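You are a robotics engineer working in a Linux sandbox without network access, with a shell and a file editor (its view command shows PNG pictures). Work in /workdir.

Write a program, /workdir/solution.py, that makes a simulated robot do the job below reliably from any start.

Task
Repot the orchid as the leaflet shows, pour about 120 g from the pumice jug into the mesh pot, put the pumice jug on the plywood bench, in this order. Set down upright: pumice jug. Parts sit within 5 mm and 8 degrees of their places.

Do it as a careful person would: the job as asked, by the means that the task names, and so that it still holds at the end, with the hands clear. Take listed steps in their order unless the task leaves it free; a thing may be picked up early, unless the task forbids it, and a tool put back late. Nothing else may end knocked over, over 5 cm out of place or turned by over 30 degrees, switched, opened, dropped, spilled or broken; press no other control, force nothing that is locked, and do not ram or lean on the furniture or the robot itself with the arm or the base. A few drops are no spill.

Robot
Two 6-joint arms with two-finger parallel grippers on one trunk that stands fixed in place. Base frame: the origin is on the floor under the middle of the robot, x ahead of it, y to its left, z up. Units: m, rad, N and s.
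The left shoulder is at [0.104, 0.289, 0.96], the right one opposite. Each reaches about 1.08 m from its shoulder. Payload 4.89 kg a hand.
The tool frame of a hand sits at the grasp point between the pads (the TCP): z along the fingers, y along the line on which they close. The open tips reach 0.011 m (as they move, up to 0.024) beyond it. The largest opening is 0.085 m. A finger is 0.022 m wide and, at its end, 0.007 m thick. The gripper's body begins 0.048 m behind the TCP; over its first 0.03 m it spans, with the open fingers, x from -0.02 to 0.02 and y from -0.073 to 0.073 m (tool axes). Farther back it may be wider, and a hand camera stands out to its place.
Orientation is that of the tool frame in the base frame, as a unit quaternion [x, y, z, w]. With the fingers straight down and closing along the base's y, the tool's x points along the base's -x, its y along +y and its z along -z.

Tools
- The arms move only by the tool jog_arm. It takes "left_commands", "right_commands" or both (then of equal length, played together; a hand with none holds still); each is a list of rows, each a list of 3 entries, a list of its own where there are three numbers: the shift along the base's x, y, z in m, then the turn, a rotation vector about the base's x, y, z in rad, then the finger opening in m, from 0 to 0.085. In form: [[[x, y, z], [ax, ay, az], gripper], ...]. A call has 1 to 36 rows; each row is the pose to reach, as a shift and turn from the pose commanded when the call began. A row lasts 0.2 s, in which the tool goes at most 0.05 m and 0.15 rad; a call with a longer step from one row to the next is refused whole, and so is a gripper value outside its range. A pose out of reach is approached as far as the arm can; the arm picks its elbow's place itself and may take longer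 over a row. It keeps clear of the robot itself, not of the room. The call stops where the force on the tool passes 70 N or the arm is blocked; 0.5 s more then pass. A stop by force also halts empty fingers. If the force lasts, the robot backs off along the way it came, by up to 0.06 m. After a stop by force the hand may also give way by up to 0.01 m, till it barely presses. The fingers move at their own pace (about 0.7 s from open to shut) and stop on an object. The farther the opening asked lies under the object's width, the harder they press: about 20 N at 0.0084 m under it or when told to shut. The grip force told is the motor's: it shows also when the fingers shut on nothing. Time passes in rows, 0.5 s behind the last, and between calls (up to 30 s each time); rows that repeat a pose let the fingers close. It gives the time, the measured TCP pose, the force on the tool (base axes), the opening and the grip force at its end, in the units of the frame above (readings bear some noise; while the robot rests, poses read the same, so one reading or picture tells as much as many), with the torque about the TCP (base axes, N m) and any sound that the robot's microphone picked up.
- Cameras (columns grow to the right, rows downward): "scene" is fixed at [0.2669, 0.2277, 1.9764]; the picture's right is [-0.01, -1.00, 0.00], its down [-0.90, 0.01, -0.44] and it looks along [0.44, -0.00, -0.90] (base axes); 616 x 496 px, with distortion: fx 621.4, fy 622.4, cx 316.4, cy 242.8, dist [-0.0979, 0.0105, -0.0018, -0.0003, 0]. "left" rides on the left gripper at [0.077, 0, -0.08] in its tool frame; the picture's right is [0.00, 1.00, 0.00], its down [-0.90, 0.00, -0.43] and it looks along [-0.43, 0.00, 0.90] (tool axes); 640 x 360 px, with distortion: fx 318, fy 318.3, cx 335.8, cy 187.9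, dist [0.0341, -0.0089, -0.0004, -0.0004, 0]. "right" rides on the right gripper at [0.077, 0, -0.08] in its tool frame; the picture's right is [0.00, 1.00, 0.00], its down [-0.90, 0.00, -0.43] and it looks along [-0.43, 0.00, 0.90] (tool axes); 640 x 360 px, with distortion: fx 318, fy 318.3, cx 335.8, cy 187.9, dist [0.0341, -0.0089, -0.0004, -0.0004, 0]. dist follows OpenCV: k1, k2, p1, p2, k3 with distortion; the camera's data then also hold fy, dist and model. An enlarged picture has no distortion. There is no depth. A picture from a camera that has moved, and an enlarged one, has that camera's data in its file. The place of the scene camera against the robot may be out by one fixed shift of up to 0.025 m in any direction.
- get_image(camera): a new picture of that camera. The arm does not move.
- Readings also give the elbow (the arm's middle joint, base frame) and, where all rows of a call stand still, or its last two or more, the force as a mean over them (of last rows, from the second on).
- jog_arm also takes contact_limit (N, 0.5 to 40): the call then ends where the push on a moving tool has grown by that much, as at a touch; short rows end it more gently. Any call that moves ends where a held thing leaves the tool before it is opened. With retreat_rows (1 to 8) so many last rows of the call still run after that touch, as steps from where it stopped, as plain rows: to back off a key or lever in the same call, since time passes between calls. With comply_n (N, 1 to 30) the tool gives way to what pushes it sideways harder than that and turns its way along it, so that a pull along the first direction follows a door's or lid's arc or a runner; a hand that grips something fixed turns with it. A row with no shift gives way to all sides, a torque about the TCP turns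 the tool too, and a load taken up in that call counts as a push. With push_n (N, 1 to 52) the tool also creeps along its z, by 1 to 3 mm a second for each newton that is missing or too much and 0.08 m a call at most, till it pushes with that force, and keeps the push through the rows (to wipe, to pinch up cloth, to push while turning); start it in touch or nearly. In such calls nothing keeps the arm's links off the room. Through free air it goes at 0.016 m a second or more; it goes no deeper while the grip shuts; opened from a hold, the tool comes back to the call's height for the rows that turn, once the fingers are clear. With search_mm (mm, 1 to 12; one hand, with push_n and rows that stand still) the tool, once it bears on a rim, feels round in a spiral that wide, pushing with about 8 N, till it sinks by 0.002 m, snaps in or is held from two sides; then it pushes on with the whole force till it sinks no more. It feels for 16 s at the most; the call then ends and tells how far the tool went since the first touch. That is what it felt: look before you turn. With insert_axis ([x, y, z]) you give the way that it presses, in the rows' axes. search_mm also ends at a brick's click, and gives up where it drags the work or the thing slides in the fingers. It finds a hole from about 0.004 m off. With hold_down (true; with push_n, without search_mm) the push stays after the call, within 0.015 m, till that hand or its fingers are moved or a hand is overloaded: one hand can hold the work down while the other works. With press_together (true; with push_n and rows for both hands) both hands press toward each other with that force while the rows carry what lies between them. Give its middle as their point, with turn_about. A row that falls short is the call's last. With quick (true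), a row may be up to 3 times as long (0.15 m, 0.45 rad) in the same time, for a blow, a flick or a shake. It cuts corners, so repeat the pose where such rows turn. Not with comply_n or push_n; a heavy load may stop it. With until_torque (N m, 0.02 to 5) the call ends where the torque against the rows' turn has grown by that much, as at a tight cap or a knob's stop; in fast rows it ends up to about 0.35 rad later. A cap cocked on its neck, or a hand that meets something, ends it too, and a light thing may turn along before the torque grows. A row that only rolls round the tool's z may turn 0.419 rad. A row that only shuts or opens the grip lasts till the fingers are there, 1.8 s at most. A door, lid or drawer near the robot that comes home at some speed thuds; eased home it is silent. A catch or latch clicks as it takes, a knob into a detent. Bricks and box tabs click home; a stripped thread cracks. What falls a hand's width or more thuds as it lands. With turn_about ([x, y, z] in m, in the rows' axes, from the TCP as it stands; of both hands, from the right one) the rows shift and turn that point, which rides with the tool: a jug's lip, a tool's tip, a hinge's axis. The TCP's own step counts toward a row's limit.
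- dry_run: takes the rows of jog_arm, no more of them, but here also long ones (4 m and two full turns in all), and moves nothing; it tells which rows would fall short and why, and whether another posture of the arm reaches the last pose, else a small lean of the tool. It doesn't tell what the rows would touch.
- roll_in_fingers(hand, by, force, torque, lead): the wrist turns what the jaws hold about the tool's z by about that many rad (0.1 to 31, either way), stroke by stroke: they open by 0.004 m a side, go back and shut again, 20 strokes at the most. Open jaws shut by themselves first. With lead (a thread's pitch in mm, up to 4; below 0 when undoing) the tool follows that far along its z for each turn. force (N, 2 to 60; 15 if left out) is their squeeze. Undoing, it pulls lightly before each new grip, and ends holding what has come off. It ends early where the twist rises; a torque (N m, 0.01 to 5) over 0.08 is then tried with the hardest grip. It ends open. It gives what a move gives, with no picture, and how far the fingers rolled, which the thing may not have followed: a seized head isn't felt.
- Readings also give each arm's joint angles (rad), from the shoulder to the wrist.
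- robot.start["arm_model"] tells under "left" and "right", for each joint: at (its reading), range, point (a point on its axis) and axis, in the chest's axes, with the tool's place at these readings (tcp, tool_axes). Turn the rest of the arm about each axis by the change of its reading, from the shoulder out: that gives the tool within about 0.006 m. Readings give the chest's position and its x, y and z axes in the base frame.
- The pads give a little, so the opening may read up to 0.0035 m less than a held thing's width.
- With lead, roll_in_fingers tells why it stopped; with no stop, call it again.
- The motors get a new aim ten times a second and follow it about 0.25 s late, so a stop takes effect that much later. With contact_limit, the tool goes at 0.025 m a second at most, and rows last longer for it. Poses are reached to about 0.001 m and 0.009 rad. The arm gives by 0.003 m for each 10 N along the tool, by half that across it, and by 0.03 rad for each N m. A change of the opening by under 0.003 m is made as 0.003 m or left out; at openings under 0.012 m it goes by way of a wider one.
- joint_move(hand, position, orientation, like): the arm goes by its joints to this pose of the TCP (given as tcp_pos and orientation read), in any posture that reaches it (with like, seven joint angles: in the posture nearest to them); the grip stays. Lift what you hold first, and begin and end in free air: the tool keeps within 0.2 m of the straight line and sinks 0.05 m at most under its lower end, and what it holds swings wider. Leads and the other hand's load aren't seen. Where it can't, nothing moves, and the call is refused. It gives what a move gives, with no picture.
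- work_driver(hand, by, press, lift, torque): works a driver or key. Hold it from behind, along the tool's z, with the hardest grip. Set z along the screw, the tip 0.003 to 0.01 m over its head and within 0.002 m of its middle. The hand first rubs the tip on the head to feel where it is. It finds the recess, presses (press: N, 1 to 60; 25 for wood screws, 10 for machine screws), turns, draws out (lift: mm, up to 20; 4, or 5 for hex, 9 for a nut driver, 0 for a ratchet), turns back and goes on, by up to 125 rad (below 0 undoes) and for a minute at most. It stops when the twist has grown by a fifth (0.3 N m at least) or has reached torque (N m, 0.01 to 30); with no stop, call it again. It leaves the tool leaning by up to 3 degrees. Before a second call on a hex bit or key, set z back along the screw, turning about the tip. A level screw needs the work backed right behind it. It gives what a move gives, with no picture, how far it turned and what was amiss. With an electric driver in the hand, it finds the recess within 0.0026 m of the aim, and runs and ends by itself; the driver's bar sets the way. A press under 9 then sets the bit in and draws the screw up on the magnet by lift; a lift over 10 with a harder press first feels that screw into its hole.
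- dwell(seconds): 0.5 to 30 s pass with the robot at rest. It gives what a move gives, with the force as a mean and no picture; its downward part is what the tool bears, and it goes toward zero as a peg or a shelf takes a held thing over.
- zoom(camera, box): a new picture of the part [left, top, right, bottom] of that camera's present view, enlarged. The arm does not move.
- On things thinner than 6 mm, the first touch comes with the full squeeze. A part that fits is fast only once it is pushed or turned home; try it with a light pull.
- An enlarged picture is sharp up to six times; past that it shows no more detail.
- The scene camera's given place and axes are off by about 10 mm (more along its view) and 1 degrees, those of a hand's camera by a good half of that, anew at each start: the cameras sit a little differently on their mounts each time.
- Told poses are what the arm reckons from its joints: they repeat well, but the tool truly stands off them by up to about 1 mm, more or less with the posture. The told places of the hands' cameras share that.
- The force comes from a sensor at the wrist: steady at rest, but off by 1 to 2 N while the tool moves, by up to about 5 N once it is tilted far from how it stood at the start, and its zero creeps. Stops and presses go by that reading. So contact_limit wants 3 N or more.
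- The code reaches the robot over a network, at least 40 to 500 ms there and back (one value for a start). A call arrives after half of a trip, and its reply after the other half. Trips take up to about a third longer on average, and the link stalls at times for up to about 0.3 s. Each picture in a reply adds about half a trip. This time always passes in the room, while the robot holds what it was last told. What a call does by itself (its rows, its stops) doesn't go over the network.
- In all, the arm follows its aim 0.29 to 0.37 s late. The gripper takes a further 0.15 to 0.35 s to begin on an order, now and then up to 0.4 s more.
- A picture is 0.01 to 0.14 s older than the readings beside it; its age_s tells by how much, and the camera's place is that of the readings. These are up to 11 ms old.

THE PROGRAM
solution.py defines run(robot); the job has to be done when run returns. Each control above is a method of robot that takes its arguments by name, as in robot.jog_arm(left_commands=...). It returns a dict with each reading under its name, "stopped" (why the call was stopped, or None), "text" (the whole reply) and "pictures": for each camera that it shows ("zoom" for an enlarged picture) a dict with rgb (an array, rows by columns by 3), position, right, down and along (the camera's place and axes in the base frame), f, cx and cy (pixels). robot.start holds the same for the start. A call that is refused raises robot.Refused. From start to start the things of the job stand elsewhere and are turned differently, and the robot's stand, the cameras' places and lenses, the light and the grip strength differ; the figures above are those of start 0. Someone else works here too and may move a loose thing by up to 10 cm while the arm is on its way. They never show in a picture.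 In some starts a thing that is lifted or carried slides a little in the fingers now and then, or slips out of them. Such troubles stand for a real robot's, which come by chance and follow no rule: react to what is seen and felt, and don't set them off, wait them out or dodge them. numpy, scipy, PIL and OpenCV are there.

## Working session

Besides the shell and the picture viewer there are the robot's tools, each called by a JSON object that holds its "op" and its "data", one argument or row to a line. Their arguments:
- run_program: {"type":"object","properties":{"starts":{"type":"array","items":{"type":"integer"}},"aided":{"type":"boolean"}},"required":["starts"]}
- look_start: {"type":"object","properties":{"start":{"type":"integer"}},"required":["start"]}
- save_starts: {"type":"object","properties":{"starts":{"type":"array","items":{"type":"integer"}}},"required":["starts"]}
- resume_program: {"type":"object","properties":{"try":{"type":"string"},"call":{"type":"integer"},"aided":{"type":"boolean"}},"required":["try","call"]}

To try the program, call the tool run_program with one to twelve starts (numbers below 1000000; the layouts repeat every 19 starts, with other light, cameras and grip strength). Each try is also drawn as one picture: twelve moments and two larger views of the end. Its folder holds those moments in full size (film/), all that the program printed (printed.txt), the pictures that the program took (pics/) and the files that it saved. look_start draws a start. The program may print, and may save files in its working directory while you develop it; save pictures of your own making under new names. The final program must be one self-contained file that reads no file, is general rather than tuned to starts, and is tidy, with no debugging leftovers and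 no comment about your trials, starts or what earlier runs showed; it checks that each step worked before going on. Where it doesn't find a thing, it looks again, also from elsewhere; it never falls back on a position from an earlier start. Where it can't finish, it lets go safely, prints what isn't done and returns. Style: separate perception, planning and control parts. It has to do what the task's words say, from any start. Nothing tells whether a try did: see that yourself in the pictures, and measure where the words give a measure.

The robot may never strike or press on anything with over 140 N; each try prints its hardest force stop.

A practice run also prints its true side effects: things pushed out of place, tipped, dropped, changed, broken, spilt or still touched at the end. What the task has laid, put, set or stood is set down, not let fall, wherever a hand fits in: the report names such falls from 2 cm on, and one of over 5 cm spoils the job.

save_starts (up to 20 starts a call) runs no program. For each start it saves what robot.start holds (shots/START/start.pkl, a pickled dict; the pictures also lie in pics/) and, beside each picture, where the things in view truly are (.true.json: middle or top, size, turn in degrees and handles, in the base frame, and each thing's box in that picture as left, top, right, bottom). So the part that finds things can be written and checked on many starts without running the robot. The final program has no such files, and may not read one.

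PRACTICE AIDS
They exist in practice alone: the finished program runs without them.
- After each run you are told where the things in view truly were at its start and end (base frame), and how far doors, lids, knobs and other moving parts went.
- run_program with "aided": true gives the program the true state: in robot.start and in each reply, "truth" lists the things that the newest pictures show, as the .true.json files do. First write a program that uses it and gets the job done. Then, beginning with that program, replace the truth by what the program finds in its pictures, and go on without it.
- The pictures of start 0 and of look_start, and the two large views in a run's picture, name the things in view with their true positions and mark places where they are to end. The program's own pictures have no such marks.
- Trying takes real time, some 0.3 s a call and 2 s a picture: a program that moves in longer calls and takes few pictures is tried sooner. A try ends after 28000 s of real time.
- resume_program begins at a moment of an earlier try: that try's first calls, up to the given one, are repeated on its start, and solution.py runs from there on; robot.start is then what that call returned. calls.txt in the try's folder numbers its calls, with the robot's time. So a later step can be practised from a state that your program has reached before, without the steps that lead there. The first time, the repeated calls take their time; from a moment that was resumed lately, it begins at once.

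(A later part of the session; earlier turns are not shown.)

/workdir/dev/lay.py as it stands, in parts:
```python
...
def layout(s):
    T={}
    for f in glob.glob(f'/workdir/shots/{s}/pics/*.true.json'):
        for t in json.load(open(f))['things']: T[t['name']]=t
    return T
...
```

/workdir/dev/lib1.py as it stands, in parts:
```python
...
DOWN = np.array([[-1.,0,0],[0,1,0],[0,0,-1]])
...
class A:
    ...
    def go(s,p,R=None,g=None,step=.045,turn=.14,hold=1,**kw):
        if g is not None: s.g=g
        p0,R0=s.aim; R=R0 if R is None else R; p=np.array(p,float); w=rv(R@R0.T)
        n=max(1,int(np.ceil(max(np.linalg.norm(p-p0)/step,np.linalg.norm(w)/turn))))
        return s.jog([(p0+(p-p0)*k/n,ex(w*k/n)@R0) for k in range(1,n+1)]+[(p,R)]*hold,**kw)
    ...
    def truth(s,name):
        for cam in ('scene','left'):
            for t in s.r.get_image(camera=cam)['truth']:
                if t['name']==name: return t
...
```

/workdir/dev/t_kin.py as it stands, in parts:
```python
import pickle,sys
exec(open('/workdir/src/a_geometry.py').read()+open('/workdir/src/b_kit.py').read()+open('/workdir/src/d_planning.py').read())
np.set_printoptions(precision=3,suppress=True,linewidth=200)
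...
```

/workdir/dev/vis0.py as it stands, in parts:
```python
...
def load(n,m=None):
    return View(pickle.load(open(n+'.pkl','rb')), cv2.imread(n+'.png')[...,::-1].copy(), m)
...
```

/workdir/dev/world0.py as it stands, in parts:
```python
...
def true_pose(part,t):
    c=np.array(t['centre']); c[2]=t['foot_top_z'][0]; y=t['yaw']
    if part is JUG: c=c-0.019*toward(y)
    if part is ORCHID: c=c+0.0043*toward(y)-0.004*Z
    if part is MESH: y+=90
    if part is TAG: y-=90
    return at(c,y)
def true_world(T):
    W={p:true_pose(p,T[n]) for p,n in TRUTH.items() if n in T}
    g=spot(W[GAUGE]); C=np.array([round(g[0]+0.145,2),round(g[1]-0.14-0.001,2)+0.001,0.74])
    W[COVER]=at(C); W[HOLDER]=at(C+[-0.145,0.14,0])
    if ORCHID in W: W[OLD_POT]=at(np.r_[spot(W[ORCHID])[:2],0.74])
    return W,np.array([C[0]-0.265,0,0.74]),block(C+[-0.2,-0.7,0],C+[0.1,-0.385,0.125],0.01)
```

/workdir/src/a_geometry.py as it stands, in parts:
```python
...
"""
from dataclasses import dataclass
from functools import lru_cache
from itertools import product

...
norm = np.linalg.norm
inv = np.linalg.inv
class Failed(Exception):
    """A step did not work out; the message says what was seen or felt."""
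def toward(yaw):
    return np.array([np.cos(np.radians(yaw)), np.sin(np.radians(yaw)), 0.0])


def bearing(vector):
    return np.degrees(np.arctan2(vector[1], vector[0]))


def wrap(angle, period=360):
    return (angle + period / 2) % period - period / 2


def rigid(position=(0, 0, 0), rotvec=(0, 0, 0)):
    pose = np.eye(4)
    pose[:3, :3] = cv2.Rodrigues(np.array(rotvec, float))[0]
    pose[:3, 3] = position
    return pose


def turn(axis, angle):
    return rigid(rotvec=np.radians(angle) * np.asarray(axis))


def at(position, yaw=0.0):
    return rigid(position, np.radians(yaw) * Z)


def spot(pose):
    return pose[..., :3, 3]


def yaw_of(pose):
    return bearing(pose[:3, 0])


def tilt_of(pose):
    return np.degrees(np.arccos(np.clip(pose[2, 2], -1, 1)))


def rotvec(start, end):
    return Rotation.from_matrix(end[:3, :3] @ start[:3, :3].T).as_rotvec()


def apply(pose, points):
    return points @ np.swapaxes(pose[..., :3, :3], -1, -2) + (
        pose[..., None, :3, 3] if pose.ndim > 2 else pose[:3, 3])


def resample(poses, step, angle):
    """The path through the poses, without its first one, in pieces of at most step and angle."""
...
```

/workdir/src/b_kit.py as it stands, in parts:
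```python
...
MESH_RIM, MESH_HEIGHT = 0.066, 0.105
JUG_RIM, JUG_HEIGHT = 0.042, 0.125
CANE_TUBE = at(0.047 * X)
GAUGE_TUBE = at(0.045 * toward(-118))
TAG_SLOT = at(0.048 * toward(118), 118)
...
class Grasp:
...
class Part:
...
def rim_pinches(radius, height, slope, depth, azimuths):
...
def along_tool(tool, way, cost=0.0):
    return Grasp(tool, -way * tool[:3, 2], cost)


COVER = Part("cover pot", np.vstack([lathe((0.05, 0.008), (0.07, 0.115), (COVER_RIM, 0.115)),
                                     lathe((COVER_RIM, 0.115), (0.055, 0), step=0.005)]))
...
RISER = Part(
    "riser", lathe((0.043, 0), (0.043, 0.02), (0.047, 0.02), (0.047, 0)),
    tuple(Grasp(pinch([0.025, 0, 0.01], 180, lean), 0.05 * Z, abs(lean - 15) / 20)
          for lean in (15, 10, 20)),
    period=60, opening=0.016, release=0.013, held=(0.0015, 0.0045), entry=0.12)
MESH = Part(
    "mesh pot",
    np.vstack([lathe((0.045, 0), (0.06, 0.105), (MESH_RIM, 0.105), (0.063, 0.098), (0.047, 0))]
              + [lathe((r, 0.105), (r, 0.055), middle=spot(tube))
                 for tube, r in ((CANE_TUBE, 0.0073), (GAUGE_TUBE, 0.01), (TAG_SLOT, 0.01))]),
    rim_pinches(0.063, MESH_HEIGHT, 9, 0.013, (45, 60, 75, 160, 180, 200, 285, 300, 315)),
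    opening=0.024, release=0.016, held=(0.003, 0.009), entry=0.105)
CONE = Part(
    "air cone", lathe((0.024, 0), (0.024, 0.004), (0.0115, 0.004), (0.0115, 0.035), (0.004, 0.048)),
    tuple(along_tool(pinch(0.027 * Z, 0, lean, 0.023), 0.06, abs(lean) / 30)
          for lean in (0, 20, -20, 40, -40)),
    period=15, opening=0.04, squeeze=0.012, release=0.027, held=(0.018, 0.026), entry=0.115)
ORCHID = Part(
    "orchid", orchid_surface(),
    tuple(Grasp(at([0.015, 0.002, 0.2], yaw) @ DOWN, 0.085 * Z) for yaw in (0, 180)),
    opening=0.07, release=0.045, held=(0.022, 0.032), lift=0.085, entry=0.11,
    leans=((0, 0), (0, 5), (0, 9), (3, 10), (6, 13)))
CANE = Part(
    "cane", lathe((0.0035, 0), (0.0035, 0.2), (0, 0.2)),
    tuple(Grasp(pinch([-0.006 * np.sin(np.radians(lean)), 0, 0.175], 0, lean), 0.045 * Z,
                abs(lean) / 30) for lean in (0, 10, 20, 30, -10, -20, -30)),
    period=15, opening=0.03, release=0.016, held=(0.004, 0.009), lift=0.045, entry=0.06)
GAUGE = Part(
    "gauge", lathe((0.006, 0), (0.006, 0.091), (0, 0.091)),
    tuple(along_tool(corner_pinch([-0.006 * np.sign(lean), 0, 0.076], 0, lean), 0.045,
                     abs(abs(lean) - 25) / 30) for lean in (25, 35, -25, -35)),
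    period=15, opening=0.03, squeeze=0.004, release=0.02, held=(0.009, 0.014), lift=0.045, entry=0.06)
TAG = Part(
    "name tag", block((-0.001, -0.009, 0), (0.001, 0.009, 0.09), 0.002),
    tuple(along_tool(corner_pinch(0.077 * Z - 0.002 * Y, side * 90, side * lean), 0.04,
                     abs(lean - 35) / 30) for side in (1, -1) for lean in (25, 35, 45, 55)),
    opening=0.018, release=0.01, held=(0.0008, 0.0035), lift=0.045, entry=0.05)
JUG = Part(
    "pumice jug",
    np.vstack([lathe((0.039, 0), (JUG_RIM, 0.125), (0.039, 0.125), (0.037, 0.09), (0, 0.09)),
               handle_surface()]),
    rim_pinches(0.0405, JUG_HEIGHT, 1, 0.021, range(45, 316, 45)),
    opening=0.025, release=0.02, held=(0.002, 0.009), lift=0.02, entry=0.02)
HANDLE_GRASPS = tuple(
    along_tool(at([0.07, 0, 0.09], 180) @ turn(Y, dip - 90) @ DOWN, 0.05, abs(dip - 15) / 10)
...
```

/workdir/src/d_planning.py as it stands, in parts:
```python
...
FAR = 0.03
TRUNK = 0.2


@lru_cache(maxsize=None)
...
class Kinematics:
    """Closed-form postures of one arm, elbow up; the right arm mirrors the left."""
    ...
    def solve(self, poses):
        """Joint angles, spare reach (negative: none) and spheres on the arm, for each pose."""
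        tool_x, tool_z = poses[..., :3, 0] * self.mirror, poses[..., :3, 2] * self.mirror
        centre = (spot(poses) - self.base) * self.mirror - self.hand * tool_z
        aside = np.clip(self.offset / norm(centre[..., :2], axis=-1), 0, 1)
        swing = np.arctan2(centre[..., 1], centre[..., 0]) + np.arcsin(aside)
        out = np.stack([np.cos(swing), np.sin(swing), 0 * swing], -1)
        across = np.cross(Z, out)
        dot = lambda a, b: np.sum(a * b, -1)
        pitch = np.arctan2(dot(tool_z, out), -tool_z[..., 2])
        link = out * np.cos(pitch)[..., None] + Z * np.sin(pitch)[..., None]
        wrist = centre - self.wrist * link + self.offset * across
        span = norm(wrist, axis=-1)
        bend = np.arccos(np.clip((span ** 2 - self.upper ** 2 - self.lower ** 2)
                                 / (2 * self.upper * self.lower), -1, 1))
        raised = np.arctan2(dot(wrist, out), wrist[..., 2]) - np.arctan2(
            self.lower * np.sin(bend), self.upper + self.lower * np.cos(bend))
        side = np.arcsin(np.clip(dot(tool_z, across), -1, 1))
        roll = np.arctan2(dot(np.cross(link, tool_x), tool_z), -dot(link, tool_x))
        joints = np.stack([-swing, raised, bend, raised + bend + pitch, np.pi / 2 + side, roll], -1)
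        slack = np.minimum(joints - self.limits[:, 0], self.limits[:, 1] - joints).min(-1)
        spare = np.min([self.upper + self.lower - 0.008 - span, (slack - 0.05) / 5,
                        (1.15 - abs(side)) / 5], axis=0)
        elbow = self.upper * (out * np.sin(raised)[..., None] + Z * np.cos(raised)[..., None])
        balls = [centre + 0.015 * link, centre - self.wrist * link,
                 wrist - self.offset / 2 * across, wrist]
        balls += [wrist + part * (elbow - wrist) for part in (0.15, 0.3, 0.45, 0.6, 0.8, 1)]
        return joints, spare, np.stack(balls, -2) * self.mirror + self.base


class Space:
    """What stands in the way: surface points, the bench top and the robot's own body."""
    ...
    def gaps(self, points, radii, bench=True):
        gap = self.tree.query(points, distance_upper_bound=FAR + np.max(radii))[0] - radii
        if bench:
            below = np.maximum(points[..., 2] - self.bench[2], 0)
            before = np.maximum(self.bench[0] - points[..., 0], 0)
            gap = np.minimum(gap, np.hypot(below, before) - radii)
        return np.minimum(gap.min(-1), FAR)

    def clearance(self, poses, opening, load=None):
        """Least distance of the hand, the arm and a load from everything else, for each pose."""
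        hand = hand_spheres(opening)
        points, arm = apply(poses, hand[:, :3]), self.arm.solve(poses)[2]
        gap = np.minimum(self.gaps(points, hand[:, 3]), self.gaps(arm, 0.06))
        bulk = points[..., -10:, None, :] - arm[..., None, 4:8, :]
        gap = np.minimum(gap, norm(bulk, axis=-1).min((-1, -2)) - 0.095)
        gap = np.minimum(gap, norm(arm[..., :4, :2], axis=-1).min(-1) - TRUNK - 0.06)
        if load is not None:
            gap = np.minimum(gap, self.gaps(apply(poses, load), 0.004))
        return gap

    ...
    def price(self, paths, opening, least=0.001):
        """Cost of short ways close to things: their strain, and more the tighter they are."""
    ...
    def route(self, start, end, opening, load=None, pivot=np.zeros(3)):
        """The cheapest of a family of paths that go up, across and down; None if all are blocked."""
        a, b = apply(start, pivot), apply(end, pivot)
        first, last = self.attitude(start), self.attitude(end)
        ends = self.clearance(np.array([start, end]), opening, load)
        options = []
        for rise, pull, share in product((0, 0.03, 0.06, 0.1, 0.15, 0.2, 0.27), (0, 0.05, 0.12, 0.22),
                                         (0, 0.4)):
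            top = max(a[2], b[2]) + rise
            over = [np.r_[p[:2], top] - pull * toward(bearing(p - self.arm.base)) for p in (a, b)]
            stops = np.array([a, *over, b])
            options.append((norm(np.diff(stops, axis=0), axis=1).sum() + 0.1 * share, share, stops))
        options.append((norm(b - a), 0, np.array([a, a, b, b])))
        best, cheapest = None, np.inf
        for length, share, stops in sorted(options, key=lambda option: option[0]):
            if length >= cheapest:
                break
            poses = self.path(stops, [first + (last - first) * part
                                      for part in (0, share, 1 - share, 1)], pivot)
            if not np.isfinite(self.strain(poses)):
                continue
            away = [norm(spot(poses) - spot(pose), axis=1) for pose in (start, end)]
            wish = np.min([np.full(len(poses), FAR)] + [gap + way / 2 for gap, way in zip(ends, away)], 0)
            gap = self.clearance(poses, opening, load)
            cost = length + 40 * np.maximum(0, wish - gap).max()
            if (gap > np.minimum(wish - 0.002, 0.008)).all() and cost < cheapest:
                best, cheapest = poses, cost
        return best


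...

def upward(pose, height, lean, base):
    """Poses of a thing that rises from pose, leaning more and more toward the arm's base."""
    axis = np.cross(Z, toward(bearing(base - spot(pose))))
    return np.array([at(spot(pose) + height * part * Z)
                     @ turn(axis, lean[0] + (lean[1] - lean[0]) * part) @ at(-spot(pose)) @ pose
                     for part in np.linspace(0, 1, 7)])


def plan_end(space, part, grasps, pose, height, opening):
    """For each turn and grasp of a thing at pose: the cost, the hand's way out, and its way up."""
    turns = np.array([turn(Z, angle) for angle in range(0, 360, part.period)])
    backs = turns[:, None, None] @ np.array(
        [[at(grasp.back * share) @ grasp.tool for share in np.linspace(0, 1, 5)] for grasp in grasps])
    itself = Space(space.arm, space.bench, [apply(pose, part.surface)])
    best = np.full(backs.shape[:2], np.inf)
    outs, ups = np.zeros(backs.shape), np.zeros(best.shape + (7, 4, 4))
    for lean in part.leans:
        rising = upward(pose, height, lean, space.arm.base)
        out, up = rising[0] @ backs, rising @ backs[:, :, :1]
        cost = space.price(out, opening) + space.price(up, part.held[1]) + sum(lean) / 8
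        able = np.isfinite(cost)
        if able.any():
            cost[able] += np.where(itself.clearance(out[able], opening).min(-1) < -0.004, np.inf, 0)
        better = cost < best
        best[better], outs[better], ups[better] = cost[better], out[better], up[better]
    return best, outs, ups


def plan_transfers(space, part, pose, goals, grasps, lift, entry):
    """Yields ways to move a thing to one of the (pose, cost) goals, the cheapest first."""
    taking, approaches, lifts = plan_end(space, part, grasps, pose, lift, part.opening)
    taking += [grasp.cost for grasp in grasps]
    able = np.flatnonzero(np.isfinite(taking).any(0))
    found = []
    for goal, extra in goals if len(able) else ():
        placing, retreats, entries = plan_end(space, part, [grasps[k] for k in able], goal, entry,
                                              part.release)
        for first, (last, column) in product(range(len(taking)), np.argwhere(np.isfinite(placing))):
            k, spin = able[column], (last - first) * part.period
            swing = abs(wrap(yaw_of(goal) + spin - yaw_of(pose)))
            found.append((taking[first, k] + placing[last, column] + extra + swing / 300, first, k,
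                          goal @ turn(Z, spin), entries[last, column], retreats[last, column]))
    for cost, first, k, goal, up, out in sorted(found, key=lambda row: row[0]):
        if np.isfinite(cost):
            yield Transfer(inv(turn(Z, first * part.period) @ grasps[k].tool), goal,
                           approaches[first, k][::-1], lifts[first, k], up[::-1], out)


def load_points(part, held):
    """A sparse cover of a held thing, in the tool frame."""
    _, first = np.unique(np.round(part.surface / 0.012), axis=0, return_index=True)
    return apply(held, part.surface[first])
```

```bash
cd /workdir; python3 - <<'E'
p=open('src/d_planning.py').read()
p=p.replace('''        balls = [centre + 0.015 * link, centre - self.wrist * link,
                 wrist - self.offset / 2 * across, wrist]
        balls += [wrist + part * (elbow - wrist) for part in (0.15, 0.3, 0.45, 0.6, 0.8, 1)]
''','''        balls = [centre - 0.02 * tool_z] + [centre - way * link for way in (-0.012, 0.05, 0.112)]
        balls += [wrist + way * across for way in (-0.12, -0.075, -0.03, 0.02)]
        balls += [wrist + share * (elbow - wrist) for share in np.linspace(0.1, 1, 9)]
''').replace("self.lower - 0.008 - span","self.lower - 0.004 - span")
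p=p.replace("self.gaps(arm, 0.06))","self.gaps(arm, ARM_RADIUS))").replace('''        bulk = points[..., -10:, None, :] - arm[..., None, 4:8, :]
        gap = np.minimum(gap, norm(bulk, axis=-1).min((-1, -2)) - 0.095)
        gap = np.minimum(gap, norm(arm[..., :4, :2], axis=-1).min(-1) - TRUNK - 0.06)
''','''        bulk = points[..., -10:, None, :] - arm[..., None, 7:13, :]
        gap = np.minimum(gap, norm(bulk, axis=-1).min((-1, -2)) - 0.095)
        gap = np.minimum(gap, norm(arm[..., :8, :2], axis=-1).min(-1) - TRUNK - ARM_RADIUS)
''').replace("TRUNK = 0.2\n","TRUNK = 0.2\nARM_RADIUS = 0.044\n")
i=p.index("        options = []\n"); j=p.index("        best, cheapest = None")
p=p[:i]+'''        aside = toward(bearing(b - a) + 90)
        options = [(norm(b - a), 0, np.array([a, a, (a + b) / 2, b, b]))]
        for rise, pull, bow, share in product((0, 0.03, 0.06, 0.1, 0.15, 0.2, 0.27), (0, 0.05, 0.12, 0.22),
                                              (0, 0.06, -0.06, 0.13, -0.13), (0, 0.4)):
            top = max(a[2], b[2]) + rise
            up, over = [np.r_[p[:2], top] - pull * toward(bearing(p - self.arm.base)) for p in (a, b)]
            stops = np.array([a, up, (up + over) / 2 + bow * aside, over, b])
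            length = norm(np.diff(stops, axis=0), axis=1).sum()
            options.append((length + 0.1 * share + abs(bow), share, stops))
'''+p[j:]
p=p.replace("for part in (0, share, 1 - share, 1)]","for part in (0, share, 0.5, 1 - share, 1)]")
i=p.index("def upward("); j=p.index("        cost = space.price(out, opening)")
p=p[:i]+'''def leaning(poses, moves, axis, angles):
    """Paths on which poses move straight by a vector, while they lean about their own origin."""
    shares = np.linspace(0, 1, 7)
    paths = np.array([turn(axis, angle) for angle in np.interp(shares, (0, 1), angles)])
    paths = paths @ poses[..., None, :, :]
    paths[..., :3, 3] = spot(poses)[..., None, :] + moves[..., None, :] * shares[:, None]
    return paths


def plan_end(space, part, grasps, pose, height, opening):
    """For each turn and grasp of a thing at pose: the cost, the hand's way out, and its way up."""
    turns = np.array([turn(Z, angle) for angle in range(0, 360, part.period)])
    tools = turns[:, None] @ np.array([grasp.tool for grasp in grasps])
    backs = np.array([grasp.back for grasp in grasps]) @ (pose @ turns)[:, :3, :3].transpose(0, 2, 1)
    axis = toward(bearing(space.arm.base - spot(pose)) + 90)
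    itself = Space(space.arm, space.bench, [apply(pose, part.surface)])
    best = np.full(tools.shape[:2], np.inf)
    outs, ups = np.zeros((2, *best.shape, 7, 4, 4))
    for lean in part.leans:
        up = leaning(pose, height * Z, axis, lean) @ tools[:, :, None]
        out = leaning(up[:, :, 0], backs, axis, (0, lean[1] - lean[0]))
'''+p[j:]
open('src/d_planning.py','w').write(p)
k=open('src/b_kit.py').read()
k=k.replace("@ DOWN, 0.085 * Z) for yaw in (0, 180)),\n    opening=0.07,","@ DOWN, 0.08 * Z) for yaw in (0, 180)),\n    opening=0.08,").replace("leans=((0, 0), (0, 5), (0, 9), (3, 10), (6, 13))","leans=((0, 0), (0, 5), (0, 9), (2, 11), (4, 13), (6, 15))")
open('src/b_kit.py','w').write(k)
E
python3 dev/t_plan.py 0 1 2 3 4 5 6 7 8 11 12 13 14 15 16 17 18 | sed 's/np.float64//; s/tool yaw.tilt//' | awk '/^start|missing/{print; next} /NO PLAN|None|riser|mesh|orchid/{print}'
```

```text
start 0 [0.88  0.261 0.74 ]
   riser  -25/10 -> -30/10 gaps 8.5 2.0 route (25, (0.932)) 0.2s 0.1s
   mesh pot  -53/46 -> -79/46 gaps 30.0 2.5 route (37, (1.018)) 0.1s 0.1s
   orchid  -89/0 -> -90/0 gaps 30.0 30.0 route (24, (1.112)) 0.1s 0.1s
   cane  -15/10 -> -15/10 gaps 30.0 10.4 route None 0.3s 0.5s
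start 1 [0.78  0.261 0.74 ]
   riser  -37/10 -> -30/10 gaps 8.5 2.0 route (29, (0.932)) 0.3s 0.1s
   mesh pot  -12/9 -> 165/9 gaps 30.0 3.3 route (55, (1.027)) 0.5s 0.2s
   orchid  -90/0 -> -90/0 gaps 30.0 30.0 route (26, (1.112)) 0.1s 0.1s
start 2 [0.78  0.161 0.74 ]
   riser  -28/10 -> -30/10 gaps 8.5 2.0 route (29, (0.932)) 0.3s 0.1s
   mesh pot  -146/9 -> -70/9 gaps 30.0 3.3 route (39, (1.021)) 0.4s 0.2s
   orchid  -103/0 -> -90/0 gaps 30.0 30.0 route (26, (1.112)) 0.1s 0.1s
start 3 [0.73  0.161 0.74 ]
   riser  -0/10 -> -30/10 gaps 8.5 2.0 route (31, (0.932)) 0.5s 0.1s
   mesh pot  -6/9 -> -165/9 gaps 19.3 3.3 route (51, (1.026)) 0.4s 0.2s
   orchid  -61/0 -> -90/0 gaps 30.0 30.0 route (26, (1.112)) 0.1s 0.1s
start 4 [0.73  0.261 0.74 ]
   riser  -17/10 -> -30/10 gaps 8.5 2.0 route (31, (0.932)) 0.5s 0.1s
   mesh pot  148/9 -> 165/9 gaps 30.0 3.3 route (29, (1.019)) 0.6s 0.1s
   orchid  -96/0 -> -90/0 gaps 30.0 30.0 route (26, (1.112)) 0.1s 0.1s
start 5 [0.78  0.161 0.74 ]
   riser  -20/10 -> -30/10 gaps 8.5 2.0 route (35, (0.932)) 0.4s 0.1s
   mesh pot  -72/9 -> 15/9 gaps 30.0 3.3 route (37, (1.022)) 0.3s 0.1s
   orchid  -72/0 -> -90/0 gaps 30.0 30.0 route (24, (1.112)) 0.1s 0.1s
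start 6 [0.88  0.161 0.74 ]
   riser  -139/10 -> -150/10 gaps 8.5 2.0 route (29, (0.932)) 0.4s 0.2s
   mesh pot  4/17 -> -13/17 gaps 30.0 3.4 route (35, (1.05)) 0.3s 0.5s
   orchid  -125/0 -> -90/0 gaps 30.0 30.0 route (34, (1.142)) 0.1s 0.1s
start 7 [0.68  0.161 0.74 ]
   riser  -35/10 -> -30/10 gaps 8.5 2.0 route (25, (0.932)) 0.3s 0.1s
   mesh pot  -15/9 -> -30/9 gaps 30.0 3.3 route (33, (1.019)) 0.7s 0.2s
   orchid  -122/0 -> -90/0 gaps 30.0 30.0 route (26, (1.112)) 0.1s 0.1s
start 8 [0.68  0.211 0.74 ]
   riser  -35/10 -> -30/10 gaps 8.5 2.0 route (31, (0.932)) 0.5s 0.2s
   mesh pot  -80/9 -> 15/9 gaps 30.0 3.3 route (43, (1.022)) 0.5s 0.2s
   orchid  -80/0 -> -90/0 gaps 30.0 30.0 route (28, (1.112)) 0.1s 0.1s
start 11 [0.78  0.161 0.74 ]
   riser  -8/10 -> -30/10 gaps 8.5 2.0 route (29, (0.932)) 0.7s 0.2s
   mesh pot  71/9 -> -15/9 gaps 30.0 3.3 route (37, (1.021)) 0.4s 0.8s
   orchid  -122/0 -> -90/0 gaps 30.0 30.0 route (28, (1.112)) 0.1s 0.1s
start 12 [0.88  0.161 0.74 ]
   riser  -154/10 -> -150/10 gaps 8.5 2.0 route (29, (0.932)) 0.5s 0.1s
   mesh pot  -152/9 -> -70/9 gaps 28.6 3.3 route (35, (1.021)) 0.2s 0.1s
   orchid  -88/4 -> -90/0 gaps 30.0 30.0 route (30, (1.142)) 0.1s 0.1s
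start 13 [0.78  0.161 0.74 ]
   riser  -25/10 -> -30/10 gaps 8.5 2.0 route (29, (0.932)) 0.3s 0.1s
   mesh pot  94/9 -> -15/9 gaps 30.0 3.3 route (45, (1.023)) 0.4s 0.2s
   orchid  -75/0 -> -90/0 gaps 30.0 30.0 route (24, (1.112)) 0.1s 0.1s
start 14 [0.83  0.211 0.74 ]
   riser  -5/10 -> -30/10 gaps 8.5 2.0 route (29, (0.932)) 0.4s 0.1s
   mesh pot  -110/9 -> -110/9 gaps 30.0 3.3 route (27, (1.019)) 0.4s 0.1s
   orchid  -87/0 -> -90/0 gaps 30.0 30.0 route (24, (1.112)) 0.1s 0.1s
start 15 [0.83  0.261 0.74 ]
   riser  -35/10 -> -30/10 gaps 8.5 2.0 route (25, (0.932)) 0.5s 0.1s
   mesh pot  -150/9 -> 15/9 gaps 30.0 3.3 route (53, (1.027)) 0.3s 0.2s
   orchid  -99/0 -> -90/0 gaps 30.0 30.0 route (26, (1.112)) 0.1s 0.1s
   cane  0/0 -> 0/0 gaps 30.0 15.1 route None 0.4s 0.5s
start 16 [0.73  0.161 0.74 ]
   riser  -8/10 -> -30/10 gaps 8.5 2.0 route (29, (0.932)) 0.3s 0.1s
   mesh pot  -163/9 -> 15/9 gaps 30.0 3.3 route (57, (1.027)) 0.4s 0.2s
   orchid  -119/0 -> -90/0 gaps 30.0 30.0 route (28, (1.112)) 0.1s 0.1s
start 17 [0.73  0.161 0.74 ]
   riser  -6/10 -> -30/10 gaps 8.5 2.0 route (27, (0.932)) 0.3s 0.1s
   mesh pot  -87/9 -> 15/9 gaps 30.0 3.3 route (43, (1.022)) 0.2s 0.1s
   orchid  -112/0 -> -90/0 gaps 30.0 30.0 route (26, (1.112)) 0.1s 0.1s
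start 18 [0.88  0.161 0.74 ]
   riser  -176/10 -> -150/10 gaps 8.5 2.0 route (27, (0.932)) 0.3s 0.1s
   mesh pot  26/17 -> 92/17 gaps 30.0 3.4 route (41, (1.052)) 0.2s 0.5s
   orchid  -71/0 -> -90/0 gaps 30.0 30.0 route (36, (1.182)) 0.1s 0.2s
```

```bash
cd /workdir; cat >> src/b_kit.py <<'E'

# The leaflet's steps: each part, what it goes into, and its place in the frame of that.
SEATS = {RISER: (COVER, at(0.008 * Z, 90)),
         MESH: (COVER, at(0.028 * Z)),
         CONE: (MESH, at(0.004 * Z, -62)),
         ORCHID: (MESH, at(0.004 * Z, -90)),
         CANE: (MESH, CANE_TUBE @ at(0.052 * Z)),
         GAUGE: (MESH, GAUGE_TUBE @ at(0.057 * Z)),
         TAG: (MESH, TAG_SLOT @ at(0.067 * Z))}
E
python3 - <<'E'
p=open('/workdir/src/d_planning.py').read()
p=p.replace('''    for cost, first, k, goal, up, out in sorted(found, key=lambda row: row[0]):
        if np.isfinite(cost):
''','''    offered = Counter()
    for cost, first, k, goal, up, out in sorted(found, key=lambda row: row[0]):
        offered[k] += 1
        if np.isfinite(cost) and offered[k] <= 3:
''')
open('/workdir/src/d_planning.py','w').write(p)
p=open('/workdir/src/a_geometry.py').read()
p=p.replace("from dataclasses import dataclass","from collections import Counter\nfrom dataclasses import dataclass").replace("from itertools import product","from itertools import islice, product")
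open('/workdir/src/a_geometry.py','w').write(p)
E
cat > src/e_control.py <<'E'


# ======================================================================================
# Control
# ======================================================================================

class Arm:
    """One arm with its gripper. Rows count from the pose last commanded, so that is kept here."""

    def __init__(self, robot, side):
        self.robot, self.side = robot, side
        self.kinematics = Kinematics(robot.start, side)
        self.reading = robot.start
        self.aim, self.opening = self.pose(), 0.085

    def pose(self):
        swing = Rotation.from_quat(self.reading[f"{self.side}_orientation"]).as_rotvec()
        return rigid(self.reading[f"{self.side}_tcp_pos"], swing)

    def width(self):
        return self.reading[f"{self.side}_grip_width"]

    def play(self, poses, **options):
        """One row for each pose; False if the arm was stopped or fell short."""
        for first in range(0, len(poses), 36):
            batch = poses[first:first + 36]
            rows = [[(spot(pose) - spot(self.aim)).tolist(), rotvec(self.aim, pose).tolist(),
                     self.opening] for pose in batch]
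            self.reading = self.robot.jog_arm(**{f"{self.side}_commands": rows}, **options)
            self.aim = batch[-1]
            if self.reading["stopped"] or norm(spot(self.pose()) - spot(self.aim)) > 0.006:
                self.aim = self.pose()
                return False
        return True

    def follow(self, poses, step=0.04, **options):
        return self.play(resample([self.aim, *poses], step, 4.8) + [poses[-1]], **options)

    def feel(self, poses, step=0.005):
        """Follows the poses slowly; False if it touched something on the way."""
        return self.follow(poses, step, contact_limit=4)

    def grip(self, opening):
        self.opening = opening
        self.play([self.aim] * 3)
E
cat > src/f_job.py <<'E'


# ======================================================================================
# The job
# ======================================================================================

PARKED = at([0.45, -0.45, 1.2]) @ DOWN


class Job:
    def __init__(self, robot):
        self.robot = robot
        self.arm, self.helper = Arm(robot, "left"), Arm(robot, "right")
        self.places = {}
        self.bench, self.clutter = None, None

    def space(self, arm, without=None):
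        clouds = [apply(pose, part.surface) for part, pose in self.places.items() if part is not without]
        return Space(arm.kinematics, self.bench, clouds + [self.clutter])

    def seat(self, part):
        host, place = SEATS[part]
        return self.places[host] @ place

    def choose(self, part, goals, lift, entry):
        """The cheapest transfer that the hand can get to and carry out, with the way to it."""
        space, whole = self.space(self.arm, part), self.space(self.arm)
        for plan in islice(plan_transfers(space, part, self.places[part], goals, part.grasps, lift, entry), 20):
            if space.route(plan.lift[-1], plan.entry[0], part.held[1], load_points(part, plan.held),
                           spot(plan.held)) is not None:
                way = whole.route(self.arm.aim, plan.approach[0], part.opening)
                if way is not None:
                    return plan, way
        raise Failed(f"no way to move the {part.name}")

    def holds(self, part):
        return part.held[0] <= self.arm.width() <= part.held[1]

    def bring(self, part):
        arm = self.arm
        self.sight(part)
        plan, way = self.choose(part, [(self.seat(part), 0)], part.lift, part.entry)
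        arm.opening = part.opening
        if not arm.follow(way[::2].tolist() and [*way[::2], way[-1]]):
            raise Failed("stopped on the way")
        before = self.places[part]
        self.sight(part)
        shift = self.places[part] @ inv(before)
        if norm(spot(self.places[part]) - spot(before)) > 0.004:
            print("MOVED", part.name, spot(self.places[part]) - spot(before))
            return self.bring(part)
        if not arm.feel(shift @ plan.approach):
            raise Failed("touched on the way in")
        arm.grip(part.squeeze)
        if not self.holds(part):
            raise Failed(f"gripped {arm.width()}")
        if not arm.follow(shift @ plan.lift, 0.01) or not self.holds(part):
            raise Failed(f"lost {part.name} lifting {arm.reading['stopped']}")
        self.in_hand(part, plan.held, "lifted")
        way = self.space(arm, part).route(arm.aim, plan.entry[0], part.held[1],
                                          load_points(part, plan.held), spot(plan.held))
        if not arm.follow([*way[::2], way[-1]]) or not self.holds(part):
            raise Failed(f"lost {part.name} carrying {arm.reading['stopped']}")
        self.in_hand(part, plan.held, "carried")
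        seat = plan.entry[-1]
        if arm.feel([*plan.entry[:-1], at(0.005 * Z) @ seat]):
            arm.feel([at(-0.008 * Z) @ seat], 0.001)
        self.in_hand(part, plan.held, f"seated {(spot(arm.pose()) - spot(seat)) * 1000} {arm.reading['left_wrist_force']}")
        arm.grip(part.release)
        arm.follow(plan.retreat, 0.01)
        self.places[part] = plan.goal
        self.verify(part)

    def run(self):
        self.helper.follow([PARKED])
        self.survey()
        for part in SEATS:
            self.bring(part)


def run(robot):
    try:
        Job(robot).run()
    except Failed as failure:
        print("Not done:", failure)
E
cat > dev/aided.py <<'E'

def _truth(job):
    T={}
    for cam in ('scene','left'):
        r=job.robot.get_image(camera=cam)
        for t in r['truth']: T[t['name']]=t
    return T
def _survey(job):
    job.arm.follow([at([0.5,0.55,1.2])@DOWN]); T=_truth(job); job.arm.follow([at([0.6,0.3,1.2])@DOWN])
    job.places,job.bench,job.clutter=true_world(T)
def _sight(job,part):
    T=_truth(job)
    for p,n in TRUTH.items():
        if n in T:
            P=true_pose(p,T[n])
            if norm(spot(P)-spot(job.places[p]))>0.006: print('   (differs',p.name,(spot(P)-spot(job.places[p]))*1000,round(job.arm.reading['time']),')')
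            if p is part: job.places[p]=P
def _in_hand(job,part,held,tag):
    T=_truth(job); E=job.arm.pose()@held; t=T.get(TRUTH[part])
    if t: print('  ',part.name,tag,'w',job.arm.width(),'err',(spot(true_pose(part,t))-spot(E))*1000,'yaw',round(wrap(yaw_of(true_pose(part,t))-yaw_of(E),part.period)),'tilt',t['tilt'])
def _verify(job,part):
    T=_truth(job); t=T.get(TRUTH[part]); E=job.seat(part)
    if t: print(part.name,'PLACED err',(spot(true_pose(part,t))-spot(E))*1000,'yaw',round(wrap(yaw_of(true_pose(part,t))-yaw_of(E),part.period)),'tilt',t['tilt'],'t',round(job.arm.reading['time']))
Job.survey,Job.sight,Job.in_hand,Job.verify=_survey,_sight,_in_hand,_verify
E
cat > build.sh <<'E'
#!/bin/bash
cd /workdir; cat src/[a-f]_*.py > solution.py
for f in "$@"; do grep -v "^from lay\|^sys.path" dev/$f.py >> solution.py; done
python3 -c "import ast;ast.parse(open('/workdir/solution.py').read())"
E
chmod +x build.sh; ./build.sh world0 aided
```

```text
(no output)
```

{"op": "run_program", "data": {
  "starts": [10],
  "aided": true
}}

```text
start 10: the program ran to its end; ended at 252 s after 153 calls; force stops 0; side effects: none; picture: runs/021_start10/film.png
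truly, at the start (base frame, m): pot riser middle [0.616, 0.078, 0.75], turned -89.0 degrees; mesh pot middle [0.823, 0.034, 0.793], turned 90.0 degrees; air cone middle [0.548, 0.402, 0.764], turned -74.0 degrees; potbound orchid middle [0.716, 0.42, 0.869], turned -73.0 degrees; green cane middle [0.638, 0.398, 0.846], turned -90.0 degrees; water level gauge middle [0.635, 0.351, 0.791], turned -90.0 degrees; yellow name tag middle [0.636, 0.301, 0.791], turned -90.0 degrees; pumice jug middle [0.627, -0.059, 0.803], turned 73.0 degrees; plywood bench top [0.86, -0.129, 0.74], turned -90.0 degrees
truly, at the end (base frame, m): mesh pot middle [0.78, 0.21, 0.821], turned -90.0 degrees; potbound orchid middle [0.783, 0.216, 0.902], turned -91.0 degrees; green cane middle [0.875, 0.248, 0.744], turned 28.0 degrees; water level gauge middle [0.759, 0.171, 0.877], turned -90.0 degrees; yellow name tag middle [0.757, 0.253, 0.887], turned -152.0 degrees; pumice jug middle [0.627, -0.059, 0.803], turned 73.0 degrees; plywood bench top [0.86, -0.129, 0.74], turned -90.0 degrees; glazed cover pot middle [0.78, 0.211, 0.798], turned -90.0 degrees; outgrown clear pot middle [0.718, 0.416, 0.776], turned -73.0 degrees; leaflet middle [1.055, 0.127, 0.873], turned -78.0 degrees
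   riser lifted w 0.0028 err [-0.539  0.375 -0.038] yaw 0 tilt 0
   riser carried w 0.0028 err [-0.114  0.233 -0.578] yaw 0 tilt 0
   riser seated [ 0.041  0.084 -0.035] [0.1, 0.5, 0.1] w 0.0028 err [-0.114 -0.167  0.022] yaw 0 tilt 0
riser PLACED err [0. 0. 0.] yaw 0 tilt 0 t 41
   mesh pot lifted w 0.0032 err [ 1.437  3.227 -0.447] yaw 1 tilt 0
   mesh pot carried w 0.0032 err [-0.881 -4.186 -0.403] yaw 1 tilt 0
   mesh pot seated [ 0.449 -0.385  0.235] [-0.4, 0.8, 0.3] w 0.0032 err [-0.549 -3.984 -0.421] yaw 2 tilt 0
mesh pot PLACED err [ 0. -4.  0.] yaw 1 tilt 0 t 85
   air cone lifted w 0.0224 err [ 0.249  0.187 -0.3  ] yaw 0 tilt 0
   air cone carried w 0.0224 err [-0.584  0.723 -0.301] yaw 0 tilt 0
   air cone seated [-0.4  0.2  2.2] [-0.7, 0.1, -0.4] w 0.0224 err [ 0.416  0.023 -0.2  ] yaw 0 tilt 0
air cone PLACED err [0. 0. 0.] yaw 2 tilt 0 t 125
   orchid lifted w 0.0267 err [ 2.198 -0.047 -1.727] yaw 0 tilt 0
   orchid carried w 0.0267 err [ 1.574 -0.454 -1.663] yaw 0 tilt 0
   orchid seated [0.5 0.  2. ] [-1.1, 0.1, 1.0] w 0.0267 err [ 1.174 -0.154 -1.063] yaw 0 tilt 0
orchid PLACED err [3.  0.7 1. ] yaw 0 tilt 0 t 160
   cane lifted w 0.0069 err [-1.293  0.302 -0.304] yaw 0 tilt 2
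   cane carried w 0.0069 err [-0.697  0.499  0.299] yaw 0 tilt 2
   cane seated [-1.1 -0.2 52.9] [-1.0, 0.1, 1.0] w 0.0069 err [-1.298  0.201  0.1  ] yaw 0 tilt 2
cane PLACED err [ 48.  37. -81.] yaw -2 tilt 90 t 191
   (differs cane [ 48.  37. -81.] 191 )
   (differs cane [ 48.  37. -81.] 198 )
   gauge lifted w 0.012 err [-0.645  0.214  0.213] yaw 0 tilt 0
   gauge carried w 0.012 err [-0.745 -0.186 -0.087] yaw 0 tilt 0
   gauge seated [ 0.938 -0.067  6.997] [-0.6, -0.3, 1.0] w 0.012 err [-0.744 -0.174  0.013] yaw 0 tilt 0
gauge PLACED err [ 0.126 -0.267  7.   ] yaw 0 tilt 0 t 221
   (differs cane [ 48.  37. -81.] 221 )
   (differs gauge [ 0.126 -0.267  7.   ] 221 )
   (differs cane [ 48.  37. -81.] 229 )
   (differs gauge [ 0.126 -0.267  7.   ] 229 )
   name tag lifted w 0.002 err [ 0.639 -0.496  0.422] yaw 0 tilt 0
   name tag carried w 0.002 err [-0.045 -0.808  0.544] yaw 0 tilt 0
   name tag seated [-0.321  0.172  6.85 ] [-0.6, 0.5, 0.3] w 0.002 err [-0.145 -0.608  0.144] yaw 0 tilt 0
name tag PLACED err [-0.465 -0.381  7.   ] yaw 0 tilt 0 t 252
```

```bash
cd /workdir; grep -n "contact\|stop" runs/021_start10/calls.txt | cut -c1-200 | tail -20; sed -n 118,130p runs/021_start10/calls.txt | cut -c1-200
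```

```text
118 201.6 s jog_arm
119 203.6 s jog_arm
120 205.9 s jog_arm
121 206.0 s get_image
122 206.2 s get_image
123 210.4 s jog_arm
124 210.6 s get_image
125 210.7 s get_image
126 215.1 s jog_arm
127 216.5 s jog_arm
128 216.6 s get_image
129 216.8 s get_image
130 218.6 s jog_arm
```

View /workdir/runs/021_start10/film.png

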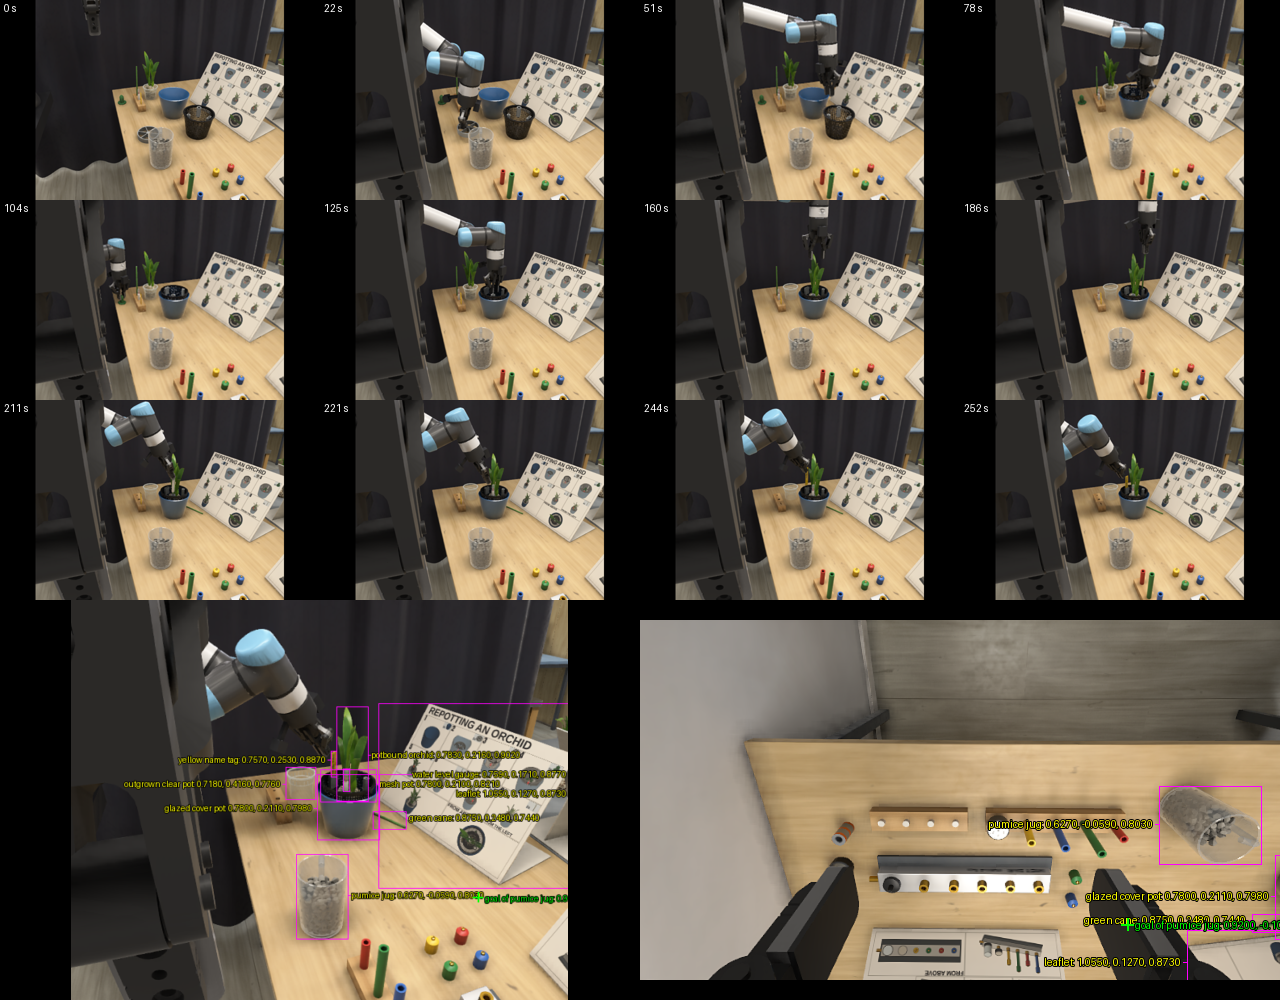

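```bash
cd /workdir; cp dev/lib1.py solution.py; cat >> solution.py <<'E'
def run(robot):
    a=A(robot); p,R=a.pose(); a.g=0.004
    t=lambda:[ (t['centre'],t['foot_top_z'],t['tilt']) for t in [a.truth('water level gauge')]]
    print(p,t())
    for k in range(1,9):
        a.go(p-Z*0.0012*k); print(k,a.pose()[0],a.last['left_wrist_force'],t())
E
```

```text
(no output)
```

{"op": "resume_program", "data": {
  "try": "021_start10",
  "call": 127,
  "aided": true
}}

```text
start 10: the program ran to its end; ended at 227 s after 17 calls; force stops 0; side effects: rp gauge is still touched; picture: runs/022_start10/film.png
truly, at the start (base frame, m): pot riser middle [0.616, 0.078, 0.75], turned -89.0 degrees; mesh pot middle [0.823, 0.034, 0.793], turned 90.0 degrees; air cone middle [0.548, 0.402, 0.764], turned -74.0 degrees; potbound orchid middle [0.716, 0.42, 0.869], turned -73.0 degrees; green cane middle [0.638, 0.398, 0.846], turned -90.0 degrees; water level gauge middle [0.635, 0.351, 0.791], turned -90.0 degrees; yellow name tag middle [0.636, 0.301, 0.791], turned -90.0 degrees; pumice jug middle [0.627, -0.059, 0.803], turned 73.0 degrees; plywood bench top [0.86, -0.129, 0.74], turned -90.0 degrees
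truly, at the end (base frame, m): pot riser middle [0.78, 0.211, 0.758], turned -90.0 degrees; mesh pot middle [0.78, 0.21, 0.821], turned -89.0 degrees; air cone middle [0.781, 0.212, 0.796], turned -75.0 degrees; potbound orchid middle [0.783, 0.216, 0.902], turned -91.0 degrees; green cane middle [0.875, 0.248, 0.744], turned 28.0 degrees; water level gauge middle [0.759, 0.171, 0.877], turned -90.0 degrees; yellow name tag middle [0.636, 0.301, 0.791], turned -90.0 degrees; pumice jug middle [0.627, -0.059, 0.803], turned 73.0 degrees; plywood bench top [0.86, -0.129, 0.74], turned -90.0 degrees; glazed cover pot middle [0.78, 0.211, 0.798], turned -90.0 degrees; outgrown clear pot middle [0.718, 0.416, 0.776], turned -73.0 degrees; leaflet middle [1.055, 0.127, 0.873], turned -78.0 degrees; yellow mist nozzle middle [0.78, -0.194, 0.755], turned -90.0 degrees; red riser middle [0.65, -0.204, 0.784], turned -90.0 degrees; red mist nozzle middle [0.84, -0.194, 0.755], turned -90.0 degrees
[0.7458 0.1713 0.9252] [([0.759, 0.171, 0.877], [0.832, 0.923], 0)]
1 [0.7457 0.1713 0.9251] [-0.7, -0.3, 2.8] [([0.759, 0.171, 0.877], [0.832, 0.923], 0)]
2 [0.7456 0.1712 0.9251] [-1.2, 0.3, 4.3] [([0.759, 0.171, 0.877], [0.832, 0.923], 0)]
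3 [0.7456 0.1711 0.925 ] [-1.3, 0.4, 7.7] [([0.759, 0.171, 0.877], [0.832, 0.923], 0)]
4 [0.7456 0.171  0.925 ] [-1.3, 0.4, 9.6] [([0.759, 0.171, 0.877], [0.832, 0.923], 0)]
5 [0.7456 0.1708 0.9249] [-1.3, 0.1, 11.2] [([0.759, 0.171, 0.877], [0.832, 0.923], 0)]
STOP None [0.7454 0.1711 0.9248] [0.7458 0.1713 0.918 ]
6 [0.7454 0.1711 0.9248] [-0.2, -0.7, 13.3] [([0.759, 0.171, 0.877], [0.832, 0.923], 0)]
STOP None [0.7462 0.171  0.9239] [0.7458 0.1713 0.9168]
7 [0.7462 0.171  0.9239] [-1.7, -1.0, 25.4] [([0.76, 0.171, 0.877], [0.831, 0.923], 1)]
8 [0.7457 0.1716 0.9158] [-0.8, -1.2, 25.5] [([0.759, 0.171, 0.877], [0.832, 0.923], 1)]
```

```bash
cd /workdir; python3 - <<'E'
k=open('src/b_kit.py').read()
k=k.replace("GAUGE_TUBE @ at(0.057 * Z)","GAUGE_TUBE @ at(0.064 * Z)").replace("TAG_SLOT @ at(0.067 * Z)","TAG_SLOT @ at(0.074 * Z)").replace("CANE_TUBE @ at(0.052 * Z)","CANE_TUBE @ at(0.059 * Z)")
k=k.replace("rim_pinches(0.063, MESH_HEIGHT","rim_pinches(0.0597, MESH_HEIGHT").replace("at([0.015, 0.002, 0.2], yaw)","at([0.015, 0, 0.2], yaw)").replace("held=(0.003, 0.009), entry=0.105","held=(0.002, 0.007), entry=0.105")
i=k.index("HANDLE_GRASPS"); j=k.index("# The leaflet's steps")
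k=k[:i]+'''JUG_BY_HANDLE = Part(
    "pumice jug", JUG.surface,
    tuple(along_tool(at([0.07, 0, 0.09], 180) @ turn(Y, dip - 90) @ DOWN, 0.05, abs(dip - 20) / 15)
          for dip in (25, 20, 15, 10, 5, 0)),
    opening=0.04, release=0.04, held=(0.008, 0.013), lift=0.03)

'''+k[j:]
open('src/b_kit.py','w').write(k)
p=open('src/d_planning.py').read()
p+='''

def tipped(pot, tilt, roll=0.0):
    """The jug tipped over the gap in front of the orchid, and rolled about its own axis."""
    lip = spot(pot) + [-0.046, 0, MESH_HEIGHT + np.interp(tilt, (45, 60, 80), (0.032, 0.02, 0.01))]
    return at(lip) @ turn(Y, tilt) @ at([-JUG_RIM, 0, -JUG_HEIGHT]) @ turn(Z, 180 + roll)


def pouring_grasps(space, pot):
    """The grasps of the handle with which the arm can go through the whole of a pour."""
    jugs = np.array([tipped(pot, tilt, roll) for tilt, roll in (
        (45, 0), (60, 0), (80, 0), (80, 30), (80, -30), (95, 0), (108, 0), (108, 30), (108, -30))])
    costs = space.price(np.array([jugs @ grasp.tool for grasp in JUG_BY_HANDLE.grasps]), 0.012)
    return [Grasp(grasp.tool, grasp.back, grasp.cost + cost)
            for grasp, cost in zip(JUG_BY_HANDLE.grasps, costs) if np.isfinite(cost)]
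'''
open('src/d_planning.py','w').write(p)
E
cat > dev/t_pour.py <<'E'
exec(''.join(open(f'/workdir/{f}.py').read() for f in ('src/a_geometry','src/b_kit','src/d_planning','dev/world0')))
for s in map(int,sys.argv[1:]):
    st=pickle.load(open(f'/workdir/shots/{s}/start.pkl','rb')); K=Kinematics(st,'left'); T=layout(s)
    W,bench,cl=true_world(T)
    for p,(h,P) in SEATS.items(): W[p]=W[h]@P
    sp=Space(K,bench,[cl]+[apply(P,p.surface) for p,P in W.items() if p is not JUG])
    G=pouring_grasps(sp,W[MESH]); dips=[round(tilt_of(g.tool)-90) for g in G]
    print('start',s,spot(W[COVER])[:2],'jug',spot(W[JUG])[:2],round(yaw_of(W[JUG])),'dips',dips,np.array([g.cost for g in G]))
    if not G: continue
    print('   direct',plan_end(sp,JUG_BY_HANDLE,G,W[JUG],0.03,0.04)[0][0])
    for dx in (0.06,0.1,0.14,0.2):
      o=[]
      for y in (-0.15,-0.05,0.05):
        P=np.array([bench[0]+dx,y,0.74]); best=min((plan_end(sp,JUG_BY_HANDLE,G,at(P,bearing(K.base-P)+a),0.03,0.04)[0].min(),a) for a in (-40,-20,0,20,40)); o.append('%.1f@%d'%best)
      print('   ',dx,o)
E
python3 dev/t_pour.py 0 7 10 12 14 17
```

```text
start 0 [0.88  0.261] jug [ 0.767 -0.061] 111 dips [] []
start 7 [0.68  0.161] jug [ 0.463 -0.115] -119 dips [] []
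start 10 [0.78  0.211] jug [ 0.621 -0.077] 73 dips [] []
start 12 [0.88  0.161] jug [ 0.72  -0.125] -85 dips [] []
start 14 [0.83  0.211] jug [ 0.687 -0.099] 88 dips [] []
start 17 [0.73  0.161] jug [ 0.549 -0.154] 31 dips [] []
```

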